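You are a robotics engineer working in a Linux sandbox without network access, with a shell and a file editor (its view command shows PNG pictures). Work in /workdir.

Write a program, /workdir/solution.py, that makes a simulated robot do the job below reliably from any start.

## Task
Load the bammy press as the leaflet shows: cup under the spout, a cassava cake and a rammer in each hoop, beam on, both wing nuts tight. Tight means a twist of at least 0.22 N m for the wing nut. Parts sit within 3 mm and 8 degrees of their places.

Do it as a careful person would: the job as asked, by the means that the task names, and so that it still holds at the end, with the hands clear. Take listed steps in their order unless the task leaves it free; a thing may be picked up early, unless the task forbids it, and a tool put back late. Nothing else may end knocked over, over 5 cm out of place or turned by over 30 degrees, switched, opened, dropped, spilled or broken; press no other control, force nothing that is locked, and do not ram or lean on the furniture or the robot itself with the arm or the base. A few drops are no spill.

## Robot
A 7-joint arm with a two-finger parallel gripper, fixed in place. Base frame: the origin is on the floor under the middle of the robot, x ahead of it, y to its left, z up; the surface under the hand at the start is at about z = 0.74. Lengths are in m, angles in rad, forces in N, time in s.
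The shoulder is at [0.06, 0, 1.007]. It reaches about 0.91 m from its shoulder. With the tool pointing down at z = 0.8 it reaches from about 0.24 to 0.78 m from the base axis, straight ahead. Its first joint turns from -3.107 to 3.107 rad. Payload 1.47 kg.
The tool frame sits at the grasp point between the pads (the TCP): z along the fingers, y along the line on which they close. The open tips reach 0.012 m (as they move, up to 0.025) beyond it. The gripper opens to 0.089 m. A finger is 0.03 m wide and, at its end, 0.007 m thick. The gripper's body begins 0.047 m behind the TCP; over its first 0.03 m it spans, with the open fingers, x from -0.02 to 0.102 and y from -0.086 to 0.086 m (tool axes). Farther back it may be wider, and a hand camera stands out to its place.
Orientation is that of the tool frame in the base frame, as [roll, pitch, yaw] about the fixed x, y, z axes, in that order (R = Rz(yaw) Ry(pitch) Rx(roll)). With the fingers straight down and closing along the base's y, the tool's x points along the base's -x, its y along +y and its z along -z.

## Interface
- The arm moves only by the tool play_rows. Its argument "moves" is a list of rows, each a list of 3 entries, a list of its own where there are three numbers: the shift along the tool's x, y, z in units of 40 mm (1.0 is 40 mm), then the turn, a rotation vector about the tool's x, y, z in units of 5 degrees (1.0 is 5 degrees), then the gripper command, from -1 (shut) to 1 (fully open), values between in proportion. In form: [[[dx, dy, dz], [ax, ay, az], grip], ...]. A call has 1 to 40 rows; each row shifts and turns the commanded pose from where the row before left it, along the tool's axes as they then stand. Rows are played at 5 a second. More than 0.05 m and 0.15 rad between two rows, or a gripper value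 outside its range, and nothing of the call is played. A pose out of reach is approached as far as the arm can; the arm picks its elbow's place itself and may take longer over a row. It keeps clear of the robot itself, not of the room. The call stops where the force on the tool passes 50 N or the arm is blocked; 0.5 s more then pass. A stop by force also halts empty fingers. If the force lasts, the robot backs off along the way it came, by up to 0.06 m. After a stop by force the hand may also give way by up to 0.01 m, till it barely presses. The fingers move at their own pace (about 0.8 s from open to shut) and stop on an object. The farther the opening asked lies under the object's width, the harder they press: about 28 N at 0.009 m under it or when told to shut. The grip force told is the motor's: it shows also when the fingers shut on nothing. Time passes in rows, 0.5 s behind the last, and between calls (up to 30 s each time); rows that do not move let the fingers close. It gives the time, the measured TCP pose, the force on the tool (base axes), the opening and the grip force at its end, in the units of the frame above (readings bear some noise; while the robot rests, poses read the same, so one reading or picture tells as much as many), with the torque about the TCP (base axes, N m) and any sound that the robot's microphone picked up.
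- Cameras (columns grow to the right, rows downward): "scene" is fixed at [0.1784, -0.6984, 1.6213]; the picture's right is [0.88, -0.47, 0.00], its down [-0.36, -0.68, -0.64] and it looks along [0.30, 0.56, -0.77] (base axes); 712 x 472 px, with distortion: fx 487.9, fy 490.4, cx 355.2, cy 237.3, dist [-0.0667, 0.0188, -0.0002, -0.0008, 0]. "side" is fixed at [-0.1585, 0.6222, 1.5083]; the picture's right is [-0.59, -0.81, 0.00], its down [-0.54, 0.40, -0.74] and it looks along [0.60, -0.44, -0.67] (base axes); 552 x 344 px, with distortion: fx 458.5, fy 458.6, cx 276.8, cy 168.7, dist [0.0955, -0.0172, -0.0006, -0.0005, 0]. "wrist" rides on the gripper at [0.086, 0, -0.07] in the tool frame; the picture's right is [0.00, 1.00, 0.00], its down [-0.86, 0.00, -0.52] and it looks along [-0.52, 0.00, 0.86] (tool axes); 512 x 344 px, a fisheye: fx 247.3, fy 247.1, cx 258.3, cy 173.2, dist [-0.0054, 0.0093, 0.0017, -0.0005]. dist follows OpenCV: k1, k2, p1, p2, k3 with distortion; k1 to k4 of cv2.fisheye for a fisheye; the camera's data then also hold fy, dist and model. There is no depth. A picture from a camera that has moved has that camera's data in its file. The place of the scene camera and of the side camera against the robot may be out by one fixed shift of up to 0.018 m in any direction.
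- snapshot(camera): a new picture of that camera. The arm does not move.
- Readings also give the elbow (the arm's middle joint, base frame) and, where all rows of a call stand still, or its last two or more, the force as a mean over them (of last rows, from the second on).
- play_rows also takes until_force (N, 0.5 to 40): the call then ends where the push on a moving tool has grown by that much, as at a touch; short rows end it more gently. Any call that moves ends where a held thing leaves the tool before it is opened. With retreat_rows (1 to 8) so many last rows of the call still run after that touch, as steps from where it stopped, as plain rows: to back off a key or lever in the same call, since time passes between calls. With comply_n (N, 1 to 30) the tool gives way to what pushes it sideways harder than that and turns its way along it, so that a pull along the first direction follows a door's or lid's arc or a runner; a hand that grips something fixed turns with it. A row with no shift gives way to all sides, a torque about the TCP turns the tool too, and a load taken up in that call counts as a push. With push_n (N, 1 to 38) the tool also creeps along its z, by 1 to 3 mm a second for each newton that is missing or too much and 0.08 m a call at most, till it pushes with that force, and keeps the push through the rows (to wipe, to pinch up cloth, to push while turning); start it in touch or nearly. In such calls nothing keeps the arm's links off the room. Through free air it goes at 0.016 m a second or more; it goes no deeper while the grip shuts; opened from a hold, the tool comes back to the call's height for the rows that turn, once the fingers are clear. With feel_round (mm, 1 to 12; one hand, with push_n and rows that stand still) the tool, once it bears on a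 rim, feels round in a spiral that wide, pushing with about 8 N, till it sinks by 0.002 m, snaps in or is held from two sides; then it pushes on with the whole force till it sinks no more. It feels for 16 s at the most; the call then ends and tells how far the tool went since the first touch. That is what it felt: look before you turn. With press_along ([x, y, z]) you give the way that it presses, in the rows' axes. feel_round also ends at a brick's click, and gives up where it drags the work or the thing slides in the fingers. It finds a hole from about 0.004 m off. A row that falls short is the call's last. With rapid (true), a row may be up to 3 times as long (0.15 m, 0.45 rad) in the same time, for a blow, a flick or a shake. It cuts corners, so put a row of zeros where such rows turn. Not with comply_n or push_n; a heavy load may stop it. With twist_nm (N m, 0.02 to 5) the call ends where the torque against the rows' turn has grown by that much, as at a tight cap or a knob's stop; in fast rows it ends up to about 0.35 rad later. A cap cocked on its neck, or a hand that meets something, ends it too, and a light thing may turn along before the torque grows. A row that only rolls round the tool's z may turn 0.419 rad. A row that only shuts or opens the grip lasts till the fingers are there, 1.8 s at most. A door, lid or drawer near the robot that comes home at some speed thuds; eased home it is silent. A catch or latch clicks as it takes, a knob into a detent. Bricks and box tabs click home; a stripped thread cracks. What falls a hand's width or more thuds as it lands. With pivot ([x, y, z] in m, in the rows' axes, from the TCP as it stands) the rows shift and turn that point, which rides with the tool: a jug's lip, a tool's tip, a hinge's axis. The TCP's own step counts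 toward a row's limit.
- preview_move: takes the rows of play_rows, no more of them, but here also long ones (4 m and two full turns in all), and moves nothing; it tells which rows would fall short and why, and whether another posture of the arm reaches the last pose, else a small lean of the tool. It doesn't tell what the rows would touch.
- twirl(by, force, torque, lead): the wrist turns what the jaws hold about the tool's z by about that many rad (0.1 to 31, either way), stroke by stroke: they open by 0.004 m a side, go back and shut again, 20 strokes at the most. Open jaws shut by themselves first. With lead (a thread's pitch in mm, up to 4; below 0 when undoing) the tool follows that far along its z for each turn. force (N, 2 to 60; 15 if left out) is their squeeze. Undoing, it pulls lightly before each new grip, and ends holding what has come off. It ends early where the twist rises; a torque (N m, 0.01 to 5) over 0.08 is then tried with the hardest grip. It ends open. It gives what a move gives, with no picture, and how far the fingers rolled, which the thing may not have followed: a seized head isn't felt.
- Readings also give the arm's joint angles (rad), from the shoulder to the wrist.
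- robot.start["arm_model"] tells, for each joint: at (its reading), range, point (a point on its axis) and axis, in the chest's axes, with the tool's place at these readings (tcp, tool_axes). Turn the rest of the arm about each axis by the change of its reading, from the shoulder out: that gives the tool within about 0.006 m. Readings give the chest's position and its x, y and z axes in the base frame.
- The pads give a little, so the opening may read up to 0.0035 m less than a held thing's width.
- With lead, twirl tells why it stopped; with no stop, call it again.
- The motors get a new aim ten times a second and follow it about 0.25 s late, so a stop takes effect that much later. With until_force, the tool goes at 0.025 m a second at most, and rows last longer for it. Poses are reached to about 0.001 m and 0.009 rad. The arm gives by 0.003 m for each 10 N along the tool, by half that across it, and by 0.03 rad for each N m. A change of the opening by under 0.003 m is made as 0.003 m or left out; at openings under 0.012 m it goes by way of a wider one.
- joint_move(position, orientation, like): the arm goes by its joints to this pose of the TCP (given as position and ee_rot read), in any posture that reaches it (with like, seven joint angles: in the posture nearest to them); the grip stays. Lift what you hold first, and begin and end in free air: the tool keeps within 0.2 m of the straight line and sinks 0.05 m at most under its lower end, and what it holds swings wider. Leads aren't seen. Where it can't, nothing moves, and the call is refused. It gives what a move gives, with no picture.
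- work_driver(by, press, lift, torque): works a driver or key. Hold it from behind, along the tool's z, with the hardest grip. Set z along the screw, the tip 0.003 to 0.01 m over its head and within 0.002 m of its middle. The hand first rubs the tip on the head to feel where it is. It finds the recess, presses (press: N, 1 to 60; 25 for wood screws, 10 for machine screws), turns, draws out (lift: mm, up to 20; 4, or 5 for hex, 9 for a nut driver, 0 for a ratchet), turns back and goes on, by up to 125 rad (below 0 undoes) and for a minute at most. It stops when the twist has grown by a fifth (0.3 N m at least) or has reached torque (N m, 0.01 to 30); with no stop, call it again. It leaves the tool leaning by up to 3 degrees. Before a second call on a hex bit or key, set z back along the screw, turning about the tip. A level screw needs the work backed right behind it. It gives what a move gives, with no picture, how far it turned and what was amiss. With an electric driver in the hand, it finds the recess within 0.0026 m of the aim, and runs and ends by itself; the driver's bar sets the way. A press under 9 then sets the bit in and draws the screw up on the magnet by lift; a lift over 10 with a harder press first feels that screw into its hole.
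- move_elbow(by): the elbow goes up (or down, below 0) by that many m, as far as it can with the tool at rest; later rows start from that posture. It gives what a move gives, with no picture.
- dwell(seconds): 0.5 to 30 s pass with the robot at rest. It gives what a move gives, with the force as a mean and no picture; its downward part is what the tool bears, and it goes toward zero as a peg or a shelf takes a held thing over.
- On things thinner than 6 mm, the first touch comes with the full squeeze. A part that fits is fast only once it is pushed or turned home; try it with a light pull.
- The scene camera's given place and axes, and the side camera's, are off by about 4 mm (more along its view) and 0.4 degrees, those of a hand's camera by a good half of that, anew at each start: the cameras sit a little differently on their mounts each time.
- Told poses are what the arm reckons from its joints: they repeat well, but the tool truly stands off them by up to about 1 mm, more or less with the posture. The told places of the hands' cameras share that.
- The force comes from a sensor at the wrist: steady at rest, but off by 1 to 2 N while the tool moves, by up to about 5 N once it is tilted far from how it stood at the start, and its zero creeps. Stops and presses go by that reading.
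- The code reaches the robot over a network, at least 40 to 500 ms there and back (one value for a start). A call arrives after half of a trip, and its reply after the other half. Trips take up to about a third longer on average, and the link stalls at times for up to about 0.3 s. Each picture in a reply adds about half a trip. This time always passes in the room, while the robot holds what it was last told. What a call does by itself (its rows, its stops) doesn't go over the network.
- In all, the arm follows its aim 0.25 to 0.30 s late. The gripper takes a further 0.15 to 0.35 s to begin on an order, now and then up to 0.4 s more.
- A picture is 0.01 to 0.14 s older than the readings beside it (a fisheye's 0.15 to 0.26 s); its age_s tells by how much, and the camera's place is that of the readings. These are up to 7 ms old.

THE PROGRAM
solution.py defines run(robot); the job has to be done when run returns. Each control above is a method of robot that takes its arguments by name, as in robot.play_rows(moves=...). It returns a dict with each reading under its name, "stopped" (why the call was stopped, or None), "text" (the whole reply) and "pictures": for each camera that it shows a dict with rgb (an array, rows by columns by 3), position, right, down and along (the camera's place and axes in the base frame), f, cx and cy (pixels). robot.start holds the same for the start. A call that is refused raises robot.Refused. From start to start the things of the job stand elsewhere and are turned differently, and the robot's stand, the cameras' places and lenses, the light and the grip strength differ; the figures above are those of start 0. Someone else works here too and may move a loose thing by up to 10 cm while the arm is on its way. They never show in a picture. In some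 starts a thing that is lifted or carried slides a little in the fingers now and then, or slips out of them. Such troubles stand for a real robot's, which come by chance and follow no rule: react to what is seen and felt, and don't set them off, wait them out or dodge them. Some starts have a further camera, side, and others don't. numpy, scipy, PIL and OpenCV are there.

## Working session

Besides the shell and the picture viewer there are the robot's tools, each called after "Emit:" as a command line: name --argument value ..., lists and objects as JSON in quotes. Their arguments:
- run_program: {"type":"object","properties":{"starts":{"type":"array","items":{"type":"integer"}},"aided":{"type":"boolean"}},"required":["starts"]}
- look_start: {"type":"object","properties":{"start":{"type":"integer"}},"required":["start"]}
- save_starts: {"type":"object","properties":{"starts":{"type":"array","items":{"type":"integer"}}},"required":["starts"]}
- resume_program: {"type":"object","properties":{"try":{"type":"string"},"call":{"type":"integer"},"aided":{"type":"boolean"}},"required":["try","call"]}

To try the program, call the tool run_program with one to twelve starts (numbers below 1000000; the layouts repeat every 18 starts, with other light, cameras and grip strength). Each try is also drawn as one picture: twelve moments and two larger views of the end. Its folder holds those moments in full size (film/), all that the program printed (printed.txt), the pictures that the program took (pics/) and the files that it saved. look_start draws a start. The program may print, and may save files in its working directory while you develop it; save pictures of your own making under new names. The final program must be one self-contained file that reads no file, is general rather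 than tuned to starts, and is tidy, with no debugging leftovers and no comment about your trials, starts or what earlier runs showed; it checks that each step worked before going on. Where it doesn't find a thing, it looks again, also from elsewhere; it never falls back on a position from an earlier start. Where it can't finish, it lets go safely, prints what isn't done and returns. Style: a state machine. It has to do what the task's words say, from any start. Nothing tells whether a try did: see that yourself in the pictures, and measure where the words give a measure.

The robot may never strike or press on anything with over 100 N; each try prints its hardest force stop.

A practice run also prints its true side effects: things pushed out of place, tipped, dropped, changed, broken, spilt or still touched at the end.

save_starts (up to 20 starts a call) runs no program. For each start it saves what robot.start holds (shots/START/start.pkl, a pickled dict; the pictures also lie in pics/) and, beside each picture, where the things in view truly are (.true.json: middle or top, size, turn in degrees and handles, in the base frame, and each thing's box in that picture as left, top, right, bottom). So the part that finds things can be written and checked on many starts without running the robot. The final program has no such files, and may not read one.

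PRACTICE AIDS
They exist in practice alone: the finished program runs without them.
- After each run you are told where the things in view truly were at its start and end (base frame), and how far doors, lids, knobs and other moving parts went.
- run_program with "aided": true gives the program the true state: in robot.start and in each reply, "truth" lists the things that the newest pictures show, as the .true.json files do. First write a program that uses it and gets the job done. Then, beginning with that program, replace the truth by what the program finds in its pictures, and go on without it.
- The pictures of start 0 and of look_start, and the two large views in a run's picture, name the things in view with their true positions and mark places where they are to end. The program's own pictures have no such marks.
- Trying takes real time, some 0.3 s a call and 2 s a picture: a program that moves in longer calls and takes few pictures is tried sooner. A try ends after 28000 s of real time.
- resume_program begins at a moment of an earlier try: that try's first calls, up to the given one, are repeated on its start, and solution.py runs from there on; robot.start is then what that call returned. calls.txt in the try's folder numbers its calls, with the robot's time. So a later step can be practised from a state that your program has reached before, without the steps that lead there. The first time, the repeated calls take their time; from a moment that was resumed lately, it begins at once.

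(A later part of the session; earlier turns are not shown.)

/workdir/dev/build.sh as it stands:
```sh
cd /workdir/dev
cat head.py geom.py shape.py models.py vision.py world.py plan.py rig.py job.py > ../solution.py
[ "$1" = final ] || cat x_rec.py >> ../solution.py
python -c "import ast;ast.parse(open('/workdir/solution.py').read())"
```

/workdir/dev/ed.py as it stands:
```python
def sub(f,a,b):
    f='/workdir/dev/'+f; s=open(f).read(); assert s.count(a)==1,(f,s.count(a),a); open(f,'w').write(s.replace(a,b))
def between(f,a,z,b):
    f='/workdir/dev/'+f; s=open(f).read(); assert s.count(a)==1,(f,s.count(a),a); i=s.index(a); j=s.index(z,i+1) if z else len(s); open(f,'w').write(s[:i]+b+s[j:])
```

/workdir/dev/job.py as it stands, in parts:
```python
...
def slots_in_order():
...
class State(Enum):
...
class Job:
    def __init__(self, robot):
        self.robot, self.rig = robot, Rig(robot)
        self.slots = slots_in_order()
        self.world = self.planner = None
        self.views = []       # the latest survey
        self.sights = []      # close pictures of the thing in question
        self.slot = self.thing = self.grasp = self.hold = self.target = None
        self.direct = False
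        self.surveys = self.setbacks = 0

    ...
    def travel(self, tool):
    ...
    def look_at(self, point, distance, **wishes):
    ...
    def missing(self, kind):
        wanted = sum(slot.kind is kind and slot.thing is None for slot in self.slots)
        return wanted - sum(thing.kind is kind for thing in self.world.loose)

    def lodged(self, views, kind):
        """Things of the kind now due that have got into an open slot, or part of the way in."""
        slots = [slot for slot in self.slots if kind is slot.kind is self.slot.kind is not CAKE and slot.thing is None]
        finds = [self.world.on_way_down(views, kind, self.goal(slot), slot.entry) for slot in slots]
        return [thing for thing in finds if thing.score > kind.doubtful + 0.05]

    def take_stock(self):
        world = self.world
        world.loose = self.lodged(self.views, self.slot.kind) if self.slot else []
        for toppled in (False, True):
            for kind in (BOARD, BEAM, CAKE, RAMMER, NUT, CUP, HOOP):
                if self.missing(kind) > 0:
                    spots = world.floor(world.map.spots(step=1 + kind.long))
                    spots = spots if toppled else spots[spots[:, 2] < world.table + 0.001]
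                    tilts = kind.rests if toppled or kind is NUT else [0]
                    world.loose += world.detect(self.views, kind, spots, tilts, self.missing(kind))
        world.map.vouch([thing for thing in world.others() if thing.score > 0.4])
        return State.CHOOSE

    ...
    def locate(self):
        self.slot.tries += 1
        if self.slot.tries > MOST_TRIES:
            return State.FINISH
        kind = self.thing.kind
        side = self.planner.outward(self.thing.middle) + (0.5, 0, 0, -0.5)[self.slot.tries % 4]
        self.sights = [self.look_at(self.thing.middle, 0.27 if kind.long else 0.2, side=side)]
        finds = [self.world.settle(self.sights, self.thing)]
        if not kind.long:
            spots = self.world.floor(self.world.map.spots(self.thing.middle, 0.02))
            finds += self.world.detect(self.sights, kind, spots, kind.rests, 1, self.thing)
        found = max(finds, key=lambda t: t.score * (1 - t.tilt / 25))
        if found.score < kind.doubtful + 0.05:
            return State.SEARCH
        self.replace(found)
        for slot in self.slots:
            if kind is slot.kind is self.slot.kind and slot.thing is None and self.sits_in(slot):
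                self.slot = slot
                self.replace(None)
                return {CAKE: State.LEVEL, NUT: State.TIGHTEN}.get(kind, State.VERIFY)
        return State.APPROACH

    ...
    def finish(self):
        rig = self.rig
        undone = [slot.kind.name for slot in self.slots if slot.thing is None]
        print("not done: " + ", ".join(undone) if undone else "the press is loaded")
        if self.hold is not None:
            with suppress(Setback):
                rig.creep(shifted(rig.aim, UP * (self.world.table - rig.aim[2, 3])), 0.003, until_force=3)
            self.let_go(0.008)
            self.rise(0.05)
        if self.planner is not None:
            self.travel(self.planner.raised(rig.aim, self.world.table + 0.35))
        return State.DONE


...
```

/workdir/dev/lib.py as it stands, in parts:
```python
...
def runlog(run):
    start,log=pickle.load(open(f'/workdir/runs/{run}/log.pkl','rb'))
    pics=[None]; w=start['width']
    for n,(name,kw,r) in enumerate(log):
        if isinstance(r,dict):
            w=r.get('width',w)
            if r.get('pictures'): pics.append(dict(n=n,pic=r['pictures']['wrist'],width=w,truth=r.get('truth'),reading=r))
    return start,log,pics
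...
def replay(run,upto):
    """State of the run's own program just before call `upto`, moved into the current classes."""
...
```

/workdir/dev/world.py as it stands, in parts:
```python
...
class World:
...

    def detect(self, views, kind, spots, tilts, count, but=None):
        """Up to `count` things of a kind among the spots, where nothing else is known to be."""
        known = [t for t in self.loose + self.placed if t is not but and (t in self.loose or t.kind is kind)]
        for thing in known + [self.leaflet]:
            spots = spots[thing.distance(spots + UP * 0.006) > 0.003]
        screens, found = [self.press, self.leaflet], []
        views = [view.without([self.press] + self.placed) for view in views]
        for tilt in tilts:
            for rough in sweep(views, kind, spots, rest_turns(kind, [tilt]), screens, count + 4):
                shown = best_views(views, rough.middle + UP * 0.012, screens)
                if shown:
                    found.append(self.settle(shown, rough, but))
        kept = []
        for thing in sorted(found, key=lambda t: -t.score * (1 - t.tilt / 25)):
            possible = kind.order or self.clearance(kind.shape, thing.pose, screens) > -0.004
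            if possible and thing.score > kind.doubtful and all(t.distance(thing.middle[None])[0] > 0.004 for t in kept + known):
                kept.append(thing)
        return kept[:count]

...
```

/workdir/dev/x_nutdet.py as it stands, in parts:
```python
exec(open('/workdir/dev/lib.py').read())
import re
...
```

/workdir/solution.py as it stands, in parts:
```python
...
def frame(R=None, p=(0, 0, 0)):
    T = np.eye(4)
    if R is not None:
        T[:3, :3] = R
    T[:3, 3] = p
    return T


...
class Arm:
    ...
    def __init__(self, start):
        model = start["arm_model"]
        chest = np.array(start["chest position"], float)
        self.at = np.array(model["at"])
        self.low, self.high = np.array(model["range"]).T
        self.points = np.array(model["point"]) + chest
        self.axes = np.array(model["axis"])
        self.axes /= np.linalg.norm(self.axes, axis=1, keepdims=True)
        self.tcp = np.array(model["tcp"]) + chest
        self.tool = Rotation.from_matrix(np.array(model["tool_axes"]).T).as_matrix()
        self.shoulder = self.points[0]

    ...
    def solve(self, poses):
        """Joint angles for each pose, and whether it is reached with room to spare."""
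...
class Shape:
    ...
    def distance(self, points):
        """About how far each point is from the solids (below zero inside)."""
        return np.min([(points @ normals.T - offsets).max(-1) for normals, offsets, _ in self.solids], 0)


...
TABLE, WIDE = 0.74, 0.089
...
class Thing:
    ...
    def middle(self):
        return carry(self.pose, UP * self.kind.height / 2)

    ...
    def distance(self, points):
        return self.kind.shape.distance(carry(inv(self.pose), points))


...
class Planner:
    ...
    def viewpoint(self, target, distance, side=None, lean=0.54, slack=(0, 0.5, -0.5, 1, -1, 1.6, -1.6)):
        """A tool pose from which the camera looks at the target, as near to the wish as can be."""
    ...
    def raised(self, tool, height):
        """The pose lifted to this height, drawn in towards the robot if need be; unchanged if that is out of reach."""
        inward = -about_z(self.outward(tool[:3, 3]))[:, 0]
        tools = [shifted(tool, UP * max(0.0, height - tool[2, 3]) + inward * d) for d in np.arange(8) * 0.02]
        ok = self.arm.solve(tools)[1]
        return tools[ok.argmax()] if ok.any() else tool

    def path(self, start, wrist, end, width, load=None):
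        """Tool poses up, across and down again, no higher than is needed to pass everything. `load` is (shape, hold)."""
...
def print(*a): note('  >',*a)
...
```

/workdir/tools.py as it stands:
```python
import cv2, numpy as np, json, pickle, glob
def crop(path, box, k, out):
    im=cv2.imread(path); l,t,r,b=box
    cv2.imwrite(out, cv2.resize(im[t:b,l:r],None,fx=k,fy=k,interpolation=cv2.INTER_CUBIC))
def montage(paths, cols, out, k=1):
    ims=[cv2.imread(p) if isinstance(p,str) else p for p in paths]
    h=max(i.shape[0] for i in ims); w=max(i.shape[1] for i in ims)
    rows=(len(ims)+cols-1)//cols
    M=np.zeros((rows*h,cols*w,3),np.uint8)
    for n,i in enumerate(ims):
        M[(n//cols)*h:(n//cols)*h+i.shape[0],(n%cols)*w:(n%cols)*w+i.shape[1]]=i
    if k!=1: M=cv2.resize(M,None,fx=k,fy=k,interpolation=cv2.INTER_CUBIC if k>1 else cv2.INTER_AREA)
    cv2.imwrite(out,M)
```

```bash
cd /workdir/dev; cat > /tmp/e.py <<'E'
from ed import *
sub('job.py',"""        self.slots = slots_in_order()
        self.world""","""        self.slots, self.home = slots_in_order(), self.rig.pose
        self.world""")
sub('job.py',"self.travel(self.planner.raised(rig.aim, self.world.table + 0.35))","self.travel(self.home)")
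sub('job.py',"        if found.score < kind.doubtful + 0.05:\n            return State.SEARCH","        if found.score < kind.doubtful + (0.05 if self.slot.tries < 4 else -0.04):\n            return State.SEARCH")
sub('job.py',"""        world.loose = self.lodged(self.views, self.slot.kind) if self.slot else []
""","""        world.loose = self.lodged(self.views, self.slot.kind) if self.slot else []
        strictness = 1.0 if self.surveys < 3 else 0.75
""")
sub('job.py',"world.detect(self.views, kind, spots, tilts, self.missing(kind))","world.detect(self.views, kind, spots, tilts, self.missing(kind), strictness=strictness)")
sub('world.py',"def detect(self, views, kind, spots, tilts, count, but=None):","def detect(self, views, kind, spots, tilts, count, but=None, strictness=1.0):")
sub('world.py',"""            if possible and thing.score > kind.doubtful and all(t.distance(thing.middle[None])[0] > 0.004 for t in kept + known):""","""            alone = all(t.distance(thing.middle[None])[0] > 0.004 for t in kept + known)
            if possible and alone and thing.score > strictness * kind.doubtful:""")
E
PYTHONPATH=. python3 /tmp/e.py; cat > /tmp/a.py <<'E'
exec(open('/workdir/dev/lib.py').read())
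import glob,re
for f in sorted(glob.glob('/workdir/runs/029*/state*.pkl')+glob.glob('/workdir/runs/027*/state*.pkl')):
    run=f.split('/')[3]; n=int(re.findall(r'state(\d+)',f)[0])
    job,log,pics=replay(run,n)
    start=runlog(run)[0]; home=frame(Rotation.from_euler('xyz',start['ee_rot']).as_matrix(),start['position'])
    t=job.planner.viewpoint(job.world.press.middle,0.3,lean=0.8); q,ok=job.rig.arm.solve([t,home])
    p=job.planner.path(t,q[0,6],home,WIDE)
    print(run,n,home[:3,3].round(2),ok,q[1].round(2),None if p is None else len(p))
E
python3 /tmp/a.py; sh build.sh; wc -l ../solution.py
```

```text
027_start12 56 [ 0.26 -0.42  1.09] [ True  True] [-1.14 -0.04  0.    1.74  0.    1.45  2.  ] 92
027_start15 55 [0.41 0.34 1.06] [ True  True] [ 0.78  0.03  0.    1.74  0.    1.36 -2.36] 122
027_start16 290 [ 0.32 -0.3   1.15] [ True  True] [-0.86 -0.25  0.    1.78  0.01  1.61  2.29] 118
027_start16 602 [ 0.32 -0.3   1.15] [ True  True] [-0.86 -0.25  0.    1.78  0.01  1.61  2.29] 118
027_start17 56 [ 0.44 -0.08  1.07] [ True  True] [-0.22 -0.31  0.    2.05  0.    1.4   2.92] 101
027_start3 112 [0.37 0.34 1.16] [ True  True] [ 0.83 -0.03  0.    1.52  0.    1.65 -2.31] 132
027_start3 55 [0.37 0.34 1.16] [ True  True] [ 0.83 -0.03  0.    1.52  0.    1.65 -2.31] 132
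027_start5 56 [0.2  0.39 1.14] [ True  True] [ 1.23 -0.2   0.    1.75 -0.    1.59 -1.91] 127
027_start6 55 [ 0.36 -0.05  1.09] [ True False] [-0.17 -0.58  0.    2.23 -0.    1.5   2.97] 108
027_start8 55 [0.35 0.36 1.13] [ True  True] [ 0.89 -0.04  0.    1.62 -0.    1.56 -2.25] 99
027_start9 56 [0.4  0.2  1.13] [ True  True] [ 0.53 -0.28  0.    1.86 -0.    1.56 -2.62] 115
029_start38 55 [0.38 0.09 1.15] [ True  True] [ 0.28 -0.44  0.    1.94  0.    1.64 -2.86] 100
029_start42 393 [ 0.44 -0.02  1.14] [ True False] [-0.06 -0.3   0.    1.84  0.    1.6   3.08] 135
029_start42 55 [ 0.44 -0.02  1.14] [ True False] [-0.06 -0.3   0.    1.84  0.    1.6   3.08] 135
029_start43 123 [0.33 0.35 1.14] [ True  True] [ 0.91 -0.09  0.    1.63 -0.    1.6  -2.24] 142
029_start45 56 [ 0.38 -0.36  1.07] [ True  True] [-0.84  0.03  0.    1.72  0.    1.4   2.3 ] 138
029_start46 57 [ 0.37 -0.17  1.09] [ True  True] [-0.51 -0.41  0.    2.1   0.    1.45  2.64] 94
1843 ../solution.py
```

```bash
cd /workdir/dev; cat > /tmp/e.py <<'E'
from ed import *
sub('job.py',"self.slots, self.home = slots_in_order(), self.rig.pose","self.slots = slots_in_order()")
sub('job.py',"self.travel(self.home)","self.look_at(self.world.press.middle, 0.42)")
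E
PYTHONPATH=. python3 /tmp/e.py; cat > /tmp/a.py <<'E'
exec(open('/workdir/dev/lib.py').read())
import glob,re
for f in sorted(glob.glob('/workdir/runs/029*/state*.pkl')+glob.glob('/workdir/runs/027*/state5*.pkl')):
    run=f.split('/')[3]; n=int(re.findall(r'state(\d+)',f)[0])
    job,log,pics=replay(run,n)
    t=job.planner.viewpoint(job.world.press.middle,0.3,lean=0.8);h=job.planner.viewpoint(job.world.press.middle,0.42); q,ok=job.rig.arm.solve([t,h])
    p=job.planner.path(t,q[0,6],h,WIDE)
    print(run,n,t[:3,3].round(2),h[:3,3].round(2),ok,q[:,3].round(2),None if p is None else len(p))
E
python3 /tmp/a.py; sh build.sh; wc -l ../solution.py
```

```text
027_start12 56 [ 0.34 -0.39  1.  ] [ 0.36 -0.43  1.13] [ True  True] [2.71 2.03] 39
027_start15 55 [0.51 0.   1.  ] [0.56 0.   1.13] [ True  True] [2.79 2.1 ] 40
027_start17 56 [ 0.47 -0.    1.  ] [0.51 0.04 1.14] [ True  True] [2.68 2.24] 59
027_start3 55 [0.51 0.   1.  ] [0.56 0.   1.14] [ True  True] [2.78 2.1 ] 40
027_start5 56 [ 0.47 -0.04  1.  ] [0.51 0.   1.14] [ True  True] [2.68 2.24] 59
027_start6 55 [ 0.41 -0.16  1.  ] [ 0.46 -0.14  1.14] [ True  True] [2.75 2.3 ] 60
027_start8 55 [0.39 0.32 1.  ] [0.43 0.36 1.14] [ True  True] [2.73 2.05] 40
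027_start9 56 [ 0.42 -0.04  1.  ] [0.46 0.   1.14] [ True  True] [2.81 2.35] 62
029_start38 55 [0.4  0.32 1.  ] [0.43 0.36 1.14] [ True  True] [2.73 2.05] 40
029_start42 393 [ 0.41 -0.17  1.  ] [ 0.46 -0.14  1.14] [ True  True] [2.75 2.3 ] 60
029_start42 55 [ 0.41 -0.17  1.  ] [ 0.46 -0.14  1.14] [ True  True] [2.75 2.3 ] 60
029_start43 123 [ 0.41 -0.12  1.  ] [ 0.46 -0.09  1.14] [ True  True] [2.78 2.33] 61
029_start45 56 [ 0.42 -0.04  1.  ] [0.46 0.   1.14] [ True  True] [2.82 2.36] 62
029_start46 57 [ 0.32 -0.31  1.05] [ 0.36 -0.36  1.14] [ True  True] [2.81 2.19] 41
1843 ../solution.py
```

Emit:
run_program --starts '[48,49,50,51,52,53,54,55,56,57,58,59]' --aided true

```text
start 48: the program ran to its end; ended at 1642 s after 798 calls; force stops 0; side effects: none; picture: runs/030_start48/film.png
truly, at the start (base frame, m): enamel drip cup middle [0.015, -0.687, 0.76], turned -25.0 degrees; drain board middle [0.418, -0.115, 0.749], turned 28.0 degrees; press beam middle [0.091, -0.444, 0.75], turned -135.0 degrees; steel hoop middle [0.568, -0.451, 0.758], turned -178.0 degrees; cassava cake middle [0.637, -0.272, 0.75], turned -64.0 degrees; wooden rammer middle [0.132, -0.51, 0.758], turned -71.0 degrees; steel hoop middle [0.424, -0.563, 0.758], turned 176.0 degrees; cassava cake middle [0.546, -0.308, 0.75], turned -122.0 degrees; wooden rammer middle [0.186, -0.43, 0.758], turned 141.0 degrees; steel hoop middle [0.611, -0.017, 0.758], turned 22.0 degrees; cassava cake middle [0.785, -0.169, 0.753], turned 101.0 degrees; wooden rammer middle [0.315, -0.692, 0.758], turned -115.0 degrees; wing nut middle [0.084, -0.639, 0.749], turned -94.0 degrees; wing nut middle [0.142, -0.735, 0.749], turned -5.0 degrees
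truly, at the end (base frame, m): enamel drip cup middle [0.34, -0.412, 0.772], turned 25.0 degrees; drain board middle [0.375, -0.447, 0.807], turned -135.0 degrees; press beam middle [0.385, -0.457, 0.879], turned -135.0 degrees; steel hoop middle [0.435, -0.408, 0.83], turned 173.0 degrees; cassava cake middle [0.435, -0.408, 0.822], turned -124.0 degrees; wooden rammer middle [0.337, -0.508, 0.85], turned -70.0 degrees; steel hoop middle [0.386, -0.457, 0.83], turned 175.0 degrees; cassava cake middle [0.386, -0.457, 0.822], turned 158.0 degrees; wooden rammer middle [0.385, -0.457, 0.85], turned 155.0 degrees; steel hoop middle [0.337, -0.507, 0.83], turned -100.0 degrees; cassava cake middle [0.337, -0.508, 0.822], turned 12.0 degrees; wooden rammer middle [0.435, -0.408, 0.85], turned -110.0 degrees; wing nut middle [0.474, -0.368, 0.9], turned 171.0 degrees; wing nut middle [0.297, -0.545, 0.9], turned 138.0 degrees; leaflet middle [0.561, -0.676, 0.873], turned -133.0 degrees
['  > the press is loaded']

start 49: the program ran to its end; ended at 1177 s after 664 calls; force stops 0; side effects: none; picture: runs/030_start49/film.png
truly, at the start (base frame, m): enamel drip cup middle [0.453, 0.204, 0.76], turned -52.0 degrees; drain board middle [0.263, 0.325, 0.749], turned -39.0 degrees; press beam middle [0.47, 0.039, 0.75], turned 122.0 degrees; steel hoop middle [0.301, 0.449, 0.758], turned -28.0 degrees; cassava cake middle [0.269, 0.176, 0.75], turned 43.0 degrees; wooden rammer middle [0.695, 0.305, 0.758], turned 29.0 degrees; steel hoop middle [0.229, 0.691, 0.758], turned 42.0 degrees; cassava cake middle [0.141, 0.649, 0.75], turned -30.0 degrees; wooden rammer middle [0.735, 0.178, 0.758], turned -117.0 degrees; steel hoop middle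 [0.411, 0.539, 0.758], turned 174.0 degrees; cassava cake middle [0.18, 0.54, 0.752], turned 54.0 degrees; wooden rammer middle [0.867, -0.038, 0.758], turned 169.0 degrees; wing nut middle [0.581, 0.067, 0.749], turned -42.0 degrees; wing nut middle [0.763, 0.249, 0.749], turned 131.0 degrees
truly, at the end (base frame, m): enamel drip cup middle [0.481, 0.27, 0.772], turned -51.0 degrees; drain board middle [0.516, 0.305, 0.807], turned -45.0 degrees; press beam middle [0.527, 0.315, 0.879], turned 135.0 degrees; steel hoop middle [0.477, 0.365, 0.83], turned -103.0 degrees; cassava cake middle [0.527, 0.315, 0.822], turned 26.0 degrees; wooden rammer middle [0.528, 0.315, 0.85], turned 42.0 degrees; steel hoop middle [0.576, 0.266, 0.83], turned -48.0 degrees; cassava cake middle [0.576, 0.266, 0.822], turned -123.0 degrees; wooden rammer middle [0.478, 0.365, 0.85], turned -117.0 degrees; steel hoop middle [0.527, 0.315, 0.83], turned 145.0 degrees; cassava cake middle [0.477, 0.365, 0.822], turned 44.0 degrees; wooden rammer middle [0.576, 0.266, 0.85], turned -176.0 degrees; wing nut middle [0.615, 0.226, 0.9], turned -162.0 degrees; wing nut middle [0.438, 0.403, 0.9], turned -90.0 degrees; leaflet middle [0.674, 0.554, 0.873], turned -45.0 degrees
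['  > the press is loaded']

start 50: the program ran to its end; ended at 1261 s after 694 calls; force stops 0; side effects: none; picture: runs/030_start50/film.png
truly, at the start (base frame, m): enamel drip cup middle [0.547, -0.538, 0.76], turned -33.0 degrees; drain board middle [0.339, 0.0, 0.749], turned 97.0 degrees; press beam middle [0.31, -0.343, 0.75], turned -95.0 degrees; steel hoop middle [0.618, 0.113, 0.758], turned -113.0 degrees; cassava cake middle [0.654, 0.015, 0.75], turned -114.0 degrees; wooden rammer middle [0.486, -0.654, 0.758], turned 86.0 degrees; steel hoop middle [0.638, -0.23, 0.758], turned -3.0 degrees; cassava cake middle [0.706, 0.212, 0.75], turned -94.0 degrees; wooden rammer middle [0.394, -0.209, 0.758], turned 43.0 degrees; steel hoop middle [0.637, -0.106, 0.758], turned 176.0 degrees; cassava cake middle [0.54, 0.07, 0.75], turned 159.0 degrees; wooden rammer middle [0.425, -0.502, 0.758], turned 118.0 degrees; wing nut middle [0.495, -0.372, 0.749], turned 171.0 degrees; wing nut middle [0.649, -0.413, 0.749], turned 30.0 degrees
truly, at the end (base frame, m): enamel drip cup middle [0.482, -0.15, 0.772], turned 13.0 degrees; drain board middle [0.531, -0.151, 0.807], turned -90.0 degrees; press beam middle [0.545, -0.151, 0.879], turned -90.0 degrees; steel hoop middle [0.546, -0.221, 0.83], turned 173.0 degrees; cassava cake middle [0.546, -0.151, 0.822], turned -130.0 degrees; wooden rammer middle [0.547, -0.222, 0.85], turned 119.0 degrees; steel hoop middle [0.546, -0.081, 0.83], turned -49.0 degrees; cassava cake middle [0.547, -0.22, 0.822], turned -152.0 degrees; wooden rammer middle [0.546, -0.151, 0.85], turned 43.0 degrees; steel hoop middle [0.546, -0.151, 0.83], turned 176.0 degrees; cassava cake middle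 [0.545, -0.082, 0.822], turned 59.0 degrees; wooden rammer middle [0.546, -0.082, 0.85], turned 147.0 degrees; wing nut middle [0.545, -0.025, 0.9], turned -138.0 degrees; wing nut middle [0.545, -0.275, 0.9], turned -177.0 degrees; leaflet middle [0.832, -0.097, 0.873], turned -91.0 degrees
['  > the press is loaded']

start 51: the program ran to its end; ended at 1477 s after 702 calls; force stops 0; side effects: none; picture: runs/030_start51/film.png
truly, at the start (base frame, m): enamel drip cup middle [0.356, -0.216, 0.76], turned -119.0 degrees; drain board middle [0.37, 0.251, 0.749], turned 90.0 degrees; press beam middle [0.42, -0.441, 0.75], turned -81.0 degrees; steel hoop middle [0.735, 0.269, 0.758], turned -88.0 degrees; cassava cake middle [0.503, 0.497, 0.753], turned 42.0 degrees; wooden rammer middle [0.437, -0.184, 0.758], turned -67.0 degrees; steel hoop middle [0.609, 0.246, 0.758], turned -13.0 degrees; cassava cake middle [0.733, 0.17, 0.75], turned -125.0 degrees; wooden rammer middle [0.657, -0.293, 0.758], turned 60.0 degrees; steel hoop middle [0.506, 0.235, 0.758], turned -55.0 degrees; cassava cake middle [0.657, 0.35, 0.75], turned 68.0 degrees; wooden rammer middle [0.417, -0.095, 0.758], turned 124.0 degrees; wing nut middle [0.655, -0.219, 0.749], turned -169.0 degrees; wing nut middle [0.602, -0.392, 0.749], turned 100.0 degrees
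truly, at the end (base frame, m): enamel drip cup middle [0.531, 0.0, 0.772], turned -89.0 degrees; drain board middle [0.581, 0.0, 0.807], turned -90.0 degrees; press beam middle [0.595, -0.001, 0.879], turned 90.0 degrees; steel hoop middle [0.597, -0.069, 0.83], turned -163.0 degrees; cassava cake middle [0.597, -0.068, 0.822], turned -50.0 degrees; wooden rammer middle [0.597, 0.07, 0.85], turned -6.0 degrees; steel hoop middle [0.597, 0.001, 0.83], turned -78.0 degrees; cassava cake middle [0.597, 0.001, 0.822], turned 172.0 degrees; wooden rammer middle [0.598, -0.07, 0.85], turned 60.0 degrees; steel hoop middle [0.597, 0.07, 0.83], turned -130.0 degrees; cassava cake middle [0.597, 0.07, 0.822], turned 77.0 degrees; wooden rammer middle [0.598, 0.0, 0.85], turned 143.0 degrees; wing nut middle [0.595, 0.125, 0.9], turned 45.0 degrees; wing nut middle [0.595, -0.125, 0.9], turned -175.0 degrees; leaflet middle [0.88, 0.02, 0.873], turned -89.0 degrees
['  > the press is loaded']

start 52: the program ran to its end; ended at 1298 s after 632 calls; force stops 0; side effects: none; picture: runs/030_start52/film.png
truly, at the start (base frame, m): enamel drip cup middle [0.627, -0.33, 0.76], turned -124.0 degrees; drain board middle [0.348, 0.021, 0.749], turned -76.0 degrees; press beam middle [0.321, -0.359, 0.75], turned 89.0 degrees; steel hoop middle [0.606, 0.418, 0.758], turned -42.0 degrees; cassava cake middle [0.521, 0.212, 0.75], turned 30.0 degrees; wooden rammer middle [0.639, -0.122, 0.758], turned 78.0 degrees; steel hoop middle [0.641, 0.08, 0.758], turned 91.0 degrees; cassava cake middle [0.52, 0.14, 0.75], turned -169.0 degrees; wooden rammer middle [0.637, -0.452, 0.758], turned 151.0 degrees; steel hoop middle [0.738, 0.263, 0.758], turned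 4.0 degrees; cassava cake middle [0.304, 0.393, 0.75], turned 128.0 degrees; wooden rammer middle [0.459, -0.354, 0.758], turned 156.0 degrees; wing nut middle [0.557, -0.454, 0.749], turned -71.0 degrees; wing nut middle [0.406, -0.188, 0.749], turned -166.0 degrees
truly, at the end (base frame, m): enamel drip cup middle [0.48, -0.1, 0.772], turned -79.0 degrees; drain board middle [0.532, -0.101, 0.807], turned -90.0 degrees; press beam middle [0.546, -0.101, 0.879], turned 90.0 degrees; steel hoop middle [0.547, -0.171, 0.83], turned -147.0 degrees; cassava cake middle [0.546, -0.03, 0.822], turned -44.0 degrees; wooden rammer middle [0.547, -0.101, 0.85], turned 78.0 degrees; steel hoop middle [0.547, -0.101, 0.83], turned 61.0 degrees; cassava cake middle [0.546, -0.101, 0.822], turned 87.0 degrees; wooden rammer middle [0.547, -0.172, 0.85], turned 164.0 degrees; steel hoop middle [0.547, -0.03, 0.83], turned -70.0 degrees; cassava cake middle [0.547, -0.171, 0.822], turned 23.0 degrees; wooden rammer middle [0.547, -0.031, 0.85], turned 171.0 degrees; wing nut middle [0.545, -0.225, 0.9], turned -176.0 degrees; wing nut middle [0.545, 0.025, 0.9], turned -145.0 degrees; leaflet middle [0.805, -0.182, 0.873], turned -94.0 degrees
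['  > the press is loaded']

start 53: the program ran to its end; ended at 1295 s after 678 calls; force stops 0; side effects: none; picture: runs/030_start53/film.png
truly, at the start (base frame, m): enamel drip cup middle [0.589, -0.201, 0.76], turned -98.0 degrees; drain board middle [0.324, 0.361, 0.749], turned 100.0 degrees; press beam middle [0.332, -0.168, 0.75], turned -91.0 degrees; steel hoop middle [0.509, 0.575, 0.758], turned 15.0 degrees; cassava cake middle [0.496, 0.298, 0.75], turned 67.0 degrees; wooden rammer middle [0.679, -0.174, 0.758], turned 39.0 degrees; steel hoop middle [0.419, -0.041, 0.758], turned -65.0 degrees; cassava cake middle [0.778, 0.475, 0.75], turned -100.0 degrees; wooden rammer middle [0.44, -0.206, 0.758], turned -137.0 degrees; steel hoop middle [0.641, 0.273, 0.758], turned 143.0 degrees; cassava cake middle [0.565, 0.348, 0.75], turned 98.0 degrees; wooden rammer middle [0.622, -0.313, 0.758], turned -22.0 degrees; wing nut middle [0.514, -0.267, 0.749], turned -109.0 degrees; wing nut middle [0.282, -0.171, 0.749], turned 83.0 degrees
truly, at the end (base frame, m): enamel drip cup middle [0.481, 0.05, 0.772], turned -82.0 degrees; drain board middle [0.531, 0.05, 0.807], turned -90.0 degrees; press beam middle [0.545, 0.049, 0.879], turned 90.0 degrees; steel hoop middle [0.547, -0.02, 0.83], turned -93.0 degrees; cassava cake middle [0.547, 0.05, 0.822], turned 22.0 degrees; wooden rammer middle [0.547, 0.049, 0.85], turned 75.0 degrees; steel hoop middle [0.547, 0.05, 0.83], turned -64.0 degrees; cassava cake middle [0.547, -0.02, 0.822], turned -167.0 degrees; wooden rammer middle [0.547, 0.12, 0.85], turned -75.0 degrees; steel hoop middle [0.547, 0.12, 0.83], turned 178.0 degrees; cassava cake middle [0.547,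 0.121, 0.822], turned 114.0 degrees; wooden rammer middle [0.548, -0.02, 0.85], turned -22.0 degrees; wing nut middle [0.545, 0.175, 0.9], turned -153.0 degrees; wing nut middle [0.545, -0.075, 0.9], turned -161.0 degrees; leaflet middle [0.808, 0.099, 0.873], turned -95.0 degrees
['  > the press is loaded']

start 54: the program ran to its end; ended at 1548 s after 814 calls; force stops 0; side effects: none; picture: runs/030_start54/film.png
truly, at the start (base frame, m): enamel drip cup middle [0.65, -0.112, 0.76], turned -14.0 degrees; drain board middle [0.375, 0.154, 0.749], turned 83.0 degrees; press beam middle [0.342, -0.28, 0.75], turned -85.0 degrees; steel hoop middle [0.635, 0.082, 0.758], turned 93.0 degrees; cassava cake middle [0.355, 0.454, 0.75], turned 116.0 degrees; wooden rammer middle [0.314, -0.038, 0.758], turned -180.0 degrees; steel hoop middle [0.471, 0.543, 0.758], turned 100.0 degrees; cassava cake middle [0.651, 0.33, 0.75], turned 82.0 degrees; wooden rammer middle [0.648, -0.427, 0.758], turned 45.0 degrees; steel hoop middle [0.51, 0.219, 0.758], turned -159.0 degrees; cassava cake middle [0.546, 0.388, 0.754], turned 27.0 degrees; wooden rammer middle [0.552, -0.496, 0.758], turned 163.0 degrees; wing nut middle [0.438, -0.374, 0.749], turned 147.0 degrees; wing nut middle [0.569, -0.335, 0.749], turned 147.0 degrees; green cutting mat middle [0.558, 0.416, 0.742], turned -89.0 degrees
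truly, at the end (base frame, m): 
['  > not done: wing nut, wing nut']

start 55: the program ran to its end; ended at 1280 s after 696 calls; force stops 0; side effects: none; picture: runs/030_start55/film.png
truly, at the start (base frame, m): enamel drip cup middle [0.572, -0.177, 0.76], turned 170.0 degrees; drain board middle [0.264, 0.21, 0.749], turned -84.0 degrees; press beam middle [0.31, -0.163, 0.75], turned -85.0 degrees; steel hoop middle [0.441, 0.314, 0.758], turned -41.0 degrees; cassava cake middle [0.483, 0.553, 0.75], turned -172.0 degrees; wooden rammer middle [0.608, -0.086, 0.758], turned -4.0 degrees; steel hoop middle [0.556, 0.363, 0.758], turned -27.0 degrees; cassava cake middle [0.246, 0.427, 0.75], turned 80.0 degrees; wooden rammer middle [0.416, -0.19, 0.758], turned 46.0 degrees; steel hoop middle [0.366, 0.203, 0.758], turned -169.0 degrees; cassava cake middle [0.324, 0.567, 0.75], turned -68.0 degrees; wooden rammer middle [0.575, -0.288, 0.758], turned 178.0 degrees; wing nut middle [0.672, -0.284, 0.749], turned -104.0 degrees; wing nut middle [0.673, -0.375, 0.749], turned -135.0 degrees
truly, at the end (base frame, m): enamel drip cup middle [0.431, 0.05, 0.772], turned -176.0 degrees; drain board middle [0.48, 0.05, 0.807], turned -90.0 degrees; press beam middle [0.494, 0.049, 0.879], turned -90.0 degrees; steel hoop middle [0.495, 0.121, 0.83], turned -26.0 degrees; cassava cake middle [0.494, 0.122, 0.822], turned 166.0 degrees; wooden rammer middle [0.494, 0.05, 0.85], turned 10.0 degrees; steel hoop middle [0.494, -0.02, 0.83], turned -117.0 degrees; cassava cake middle [0.493, 0.051, 0.822], turned 17.0 degrees; wooden rammer middle [0.495, 0.122, 0.85], turned 107.0 degrees; steel hoop middle [0.493, 0.05, 0.83], turned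 11.0 degrees; cassava cake middle [0.494, -0.02, 0.822], turned -165.0 degrees; wooden rammer middle [0.494, -0.02, 0.85], turned 177.0 degrees; wing nut middle [0.495, 0.175, 0.9], turned -122.0 degrees; wing nut middle [0.495, -0.075, 0.9], turned -162.0 degrees; leaflet middle [0.77, -0.029, 0.873], turned -92.0 degrees
['  > the press is loaded']

start 56: the program ran to its end; ended at 1278 s after 718 calls; force stops 0; side effects: none; picture: runs/030_start56/film.png
truly, at the start (base frame, m): enamel drip cup middle [0.392, 0.206, 0.76], turned -89.0 degrees; drain board middle [0.225, 0.345, 0.749], turned -47.0 degrees; press beam middle [0.676, 0.196, 0.75], turned -131.0 degrees; steel hoop middle [0.305, 0.608, 0.758], turned -86.0 degrees; cassava cake middle [0.013, 0.558, 0.75], turned 163.0 degrees; wooden rammer middle [0.486, 0.004, 0.758], turned -58.0 degrees; steel hoop middle [0.469, 0.563, 0.758], turned -144.0 degrees; cassava cake middle [0.19, 0.501, 0.75], turned -47.0 degrees; wooden rammer middle [0.69, 0.048, 0.758], turned -131.0 degrees; steel hoop middle [0.108, 0.509, 0.758], turned 44.0 degrees; cassava cake middle [0.101, 0.775, 0.75], turned 29.0 degrees; wooden rammer middle [0.5, 0.113, 0.758], turned 148.0 degrees; wing nut middle [0.751, 0.149, 0.749], turned -60.0 degrees; wing nut middle [0.584, 0.418, 0.749], turned 107.0 degrees
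truly, at the end (base frame, m): enamel drip cup middle [0.411, 0.34, 0.772], turned -74.0 degrees; drain board middle [0.446, 0.374, 0.807], turned -45.0 degrees; press beam middle [0.457, 0.385, 0.879], turned -45.0 degrees; steel hoop middle [0.407, 0.434, 0.83], turned -176.0 degrees; cassava cake middle [0.407, 0.435, 0.822], turned 169.0 degrees; wooden rammer middle [0.407, 0.434, 0.85], turned 17.0 degrees; steel hoop middle [0.456, 0.385, 0.83], turned 171.0 degrees; cassava cake middle [0.456, 0.384, 0.822], turned -83.0 degrees; wooden rammer middle [0.505, 0.335, 0.85], turned -115.0 degrees; steel hoop middle [0.506, 0.335, 0.83], turned 59.0 degrees; cassava cake middle [0.505, 0.334, 0.822], turned -21.0 degrees; wooden rammer middle [0.456, 0.384, 0.85], turned 172.0 degrees; wing nut middle [0.544, 0.297, 0.9], turned -119.0 degrees; wing nut middle [0.368, 0.474, 0.9], turned -75.0 degrees; leaflet middle [0.657, 0.583, 0.873], turned -46.0 degrees
['  > the press is loaded']

start 57: the program ran to its end; ended at 1140 s after 600 calls; force stops 0; side effects: none; picture: runs/030_start57/film.png
truly, at the start (base frame, m): enamel drip cup middle [0.734, -0.102, 0.76], turned -82.0 degrees; drain board middle [0.412, 0.158, 0.749], turned -97.0 degrees; press beam middle [0.399, -0.21, 0.75], turned -88.0 degrees; steel hoop middle [0.429, 0.522, 0.758], turned 138.0 degrees; cassava cake middle [0.606, 0.526, 0.75], turned 69.0 degrees; wooden rammer middle [0.329, -0.216, 0.758], turned -106.0 degrees; steel hoop middle [0.38, 0.407, 0.758], turned 6.0 degrees; cassava cake middle [0.661, 0.24, 0.75], turned -153.0 degrees; wooden rammer middle [0.76, -0.44, 0.758], turned 1.0 degrees; steel hoop middle [0.527, 0.236, 0.758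], turned 42.0 degrees; cassava cake middle [0.723, 0.433, 0.75], turned 105.0 degrees; wooden rammer middle [0.647, -0.328, 0.758], turned 84.0 degrees; wing nut middle [0.475, -0.104, 0.749], turned 116.0 degrees; wing nut middle [0.498, -0.347, 0.749], turned -110.0 degrees
truly, at the end (base frame, m): enamel drip cup middle [0.532, 0.0, 0.772], turned -51.0 degrees; drain board middle [0.581, 0.001, 0.807], turned -90.0 degrees; press beam middle [0.595, 0.0, 0.879], turned 90.0 degrees; steel hoop middle [0.597, -0.069, 0.83], turned 138.0 degrees; wooden rammer middle [0.596, 0.072, 0.85], turned -31.0 degrees; steel hoop middle [0.596, 0.071, 0.83], turned -99.0 degrees; cassava cake middle [0.596, 0.001, 0.822], turned -172.0 degrees; wooden rammer middle [0.596, -0.069, 0.85], turned 1.0 degrees; steel hoop middle [0.596, 0.001, 0.83], turned 42.0 degrees; cassava cake middle [0.597, 0.071, 0.822], turned 100.0 degrees; wooden rammer middle [0.596, 0.001, 0.85], turned 115.0 degrees; wing nut middle [0.466, -0.103, 0.748], turned 120.0 degrees; wing nut middle [0.498, -0.347, 0.749], turned -110.0 degrees
['  > not done: wing nut, wing nut']

start 58: the program ran to its end; ended at 1162 s after 636 calls; force stops 0; side effects: none; picture: runs/030_start58/film.png
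truly, at the start (base frame, m): enamel drip cup middle [0.521, -0.333, 0.76], turned 115.0 degrees; drain board middle [0.269, 0.115, 0.749], turned -114.0 degrees; press beam middle [0.319, -0.247, 0.75], turned 113.0 degrees; steel hoop middle [0.264, 0.346, 0.758], turned -109.0 degrees; cassava cake middle [0.428, 0.324, 0.752], turned 148.0 degrees; wooden rammer middle [0.414, -0.515, 0.758], turned 78.0 degrees; steel hoop middle [0.592, 0.099, 0.758], turned 32.0 degrees; cassava cake middle [0.441, 0.208, 0.75], turned 171.0 degrees; wooden rammer middle [0.653, -0.408, 0.758], turned -104.0 degrees; steel hoop middle [0.528, 0.214, 0.758], turned 69.0 degrees; cassava cake middle [0.658, 0.289, 0.75], turned -139.0 degrees; wooden rammer middle [0.617, -0.282, 0.758], turned 93.0 degrees; wing nut middle [0.622, -0.132, 0.749], turned 57.0 degrees; wing nut middle [0.542, -0.441, 0.749], turned 81.0 degrees
truly, at the end (base frame, m): enamel drip cup middle [0.432, -0.05, 0.772], turned 146.0 degrees; drain board middle [0.481, -0.051, 0.807], turned -90.0 degrees; press beam middle [0.495, -0.049, 0.879], turned 90.0 degrees; steel hoop middle [0.495, -0.12, 0.83], turned -109.0 degrees; cassava cake middle [0.496, -0.119, 0.822], turned 78.0 degrees; wooden rammer middle [0.495, -0.12, 0.85], turned 108.0 degrees; steel hoop middle [0.496, -0.051, 0.83], turned 33.0 degrees; cassava cake middle [0.497, -0.05, 0.822], turned 148.0 degrees; wooden rammer middle [0.496, 0.02, 0.85], turned -45.0 degrees; steel hoop middle [0.496, 0.019, 0.83], turned -21.0 degrees; cassava cake middle [0.496, 0.019, 0.822], turned -123.0 degrees; wooden rammer middle [0.496, -0.051, 0.85], turned 124.0 degrees; wing nut middle [0.495, 0.075, 0.9], turned -137.0 degrees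; wing nut middle [0.495, -0.175, 0.9], turned -178.0 degrees; leaflet middle [0.769, -0.123, 0.873], turned -89.0 degrees
['  > the press is loaded']

start 59: the program ran to its end; ended at 1269 s after 692 calls; force stops 0; side effects: none; picture: runs/030_start59/film.png
truly, at the start (base frame, m): enamel drip cup middle [0.384, -0.035, 0.76], turned 17.0 degrees; drain board middle [0.326, 0.179, 0.749], turned -111.0 degrees; press beam middle [0.305, -0.187, 0.75], turned -95.0 degrees; steel hoop middle [0.706, 0.307, 0.758], turned 79.0 degrees; cassava cake middle [0.355, 0.427, 0.75], turned 2.0 degrees; wooden rammer middle [0.523, -0.265, 0.758], turned 57.0 degrees; steel hoop middle [0.489, 0.29, 0.758], turned -27.0 degrees; cassava cake middle [0.421, 0.515, 0.75], turned 177.0 degrees; wooden rammer middle [0.488, -0.473, 0.758], turned -82.0 degrees; steel hoop middle [0.321, 0.518, 0.758], turned 35.0 degrees; cassava cake middle [0.622, 0.223, 0.75], turned 14.0 degrees; wooden rammer middle [0.713, -0.337, 0.758], turned 148.0 degrees; wing nut middle [0.624, 0.058, 0.749], turned 2.0 degrees; wing nut middle [0.523, -0.357, 0.749], turned -41.0 degrees; green cutting mat middle [0.51, 0.41, 0.742], turned -90.0 degrees
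truly, at the end (base frame, m): enamel drip cup middle [0.482, 0.001, 0.772], turned 18.0 degrees; drain board middle [0.531, 0.0, 0.807], turned -90.0 degrees; press beam middle [0.546, 0.0, 0.879], turned -90.0 degrees; steel hoop middle [0.546, 0.07, 0.83], turned 109.0 degrees; cassava cake middle [0.547, 0.07, 0.822], turned -11.0 degrees; wooden rammer middle [0.546, 0.0, 0.85], turned 87.0 degrees; steel hoop middle [0.546, 0.0, 0.83], turned -57.0 degrees; cassava cake middle [0.546, -0.07, 0.822], turned 73.0 degrees; wooden rammer middle [0.546, -0.071, 0.85], turned -66.0 degrees; steel hoop middle [0.546, -0.07, 0.83], turned 35.0 degrees; cassava cake middle [0.547, 0.0, 0.822], turned -2.0 degrees; wooden rammer middle [0.546, 0.07, 0.85], turned -152.0 degrees; wing nut middle [0.545, 0.125, 0.9], turned -146.0 degrees; wing nut middle [0.545, -0.125, 0.9], turned -164.0 degrees; leaflet middle [0.824, 0.031, 0.873], turned -93.0 degrees
['  > the press is loaded']
```

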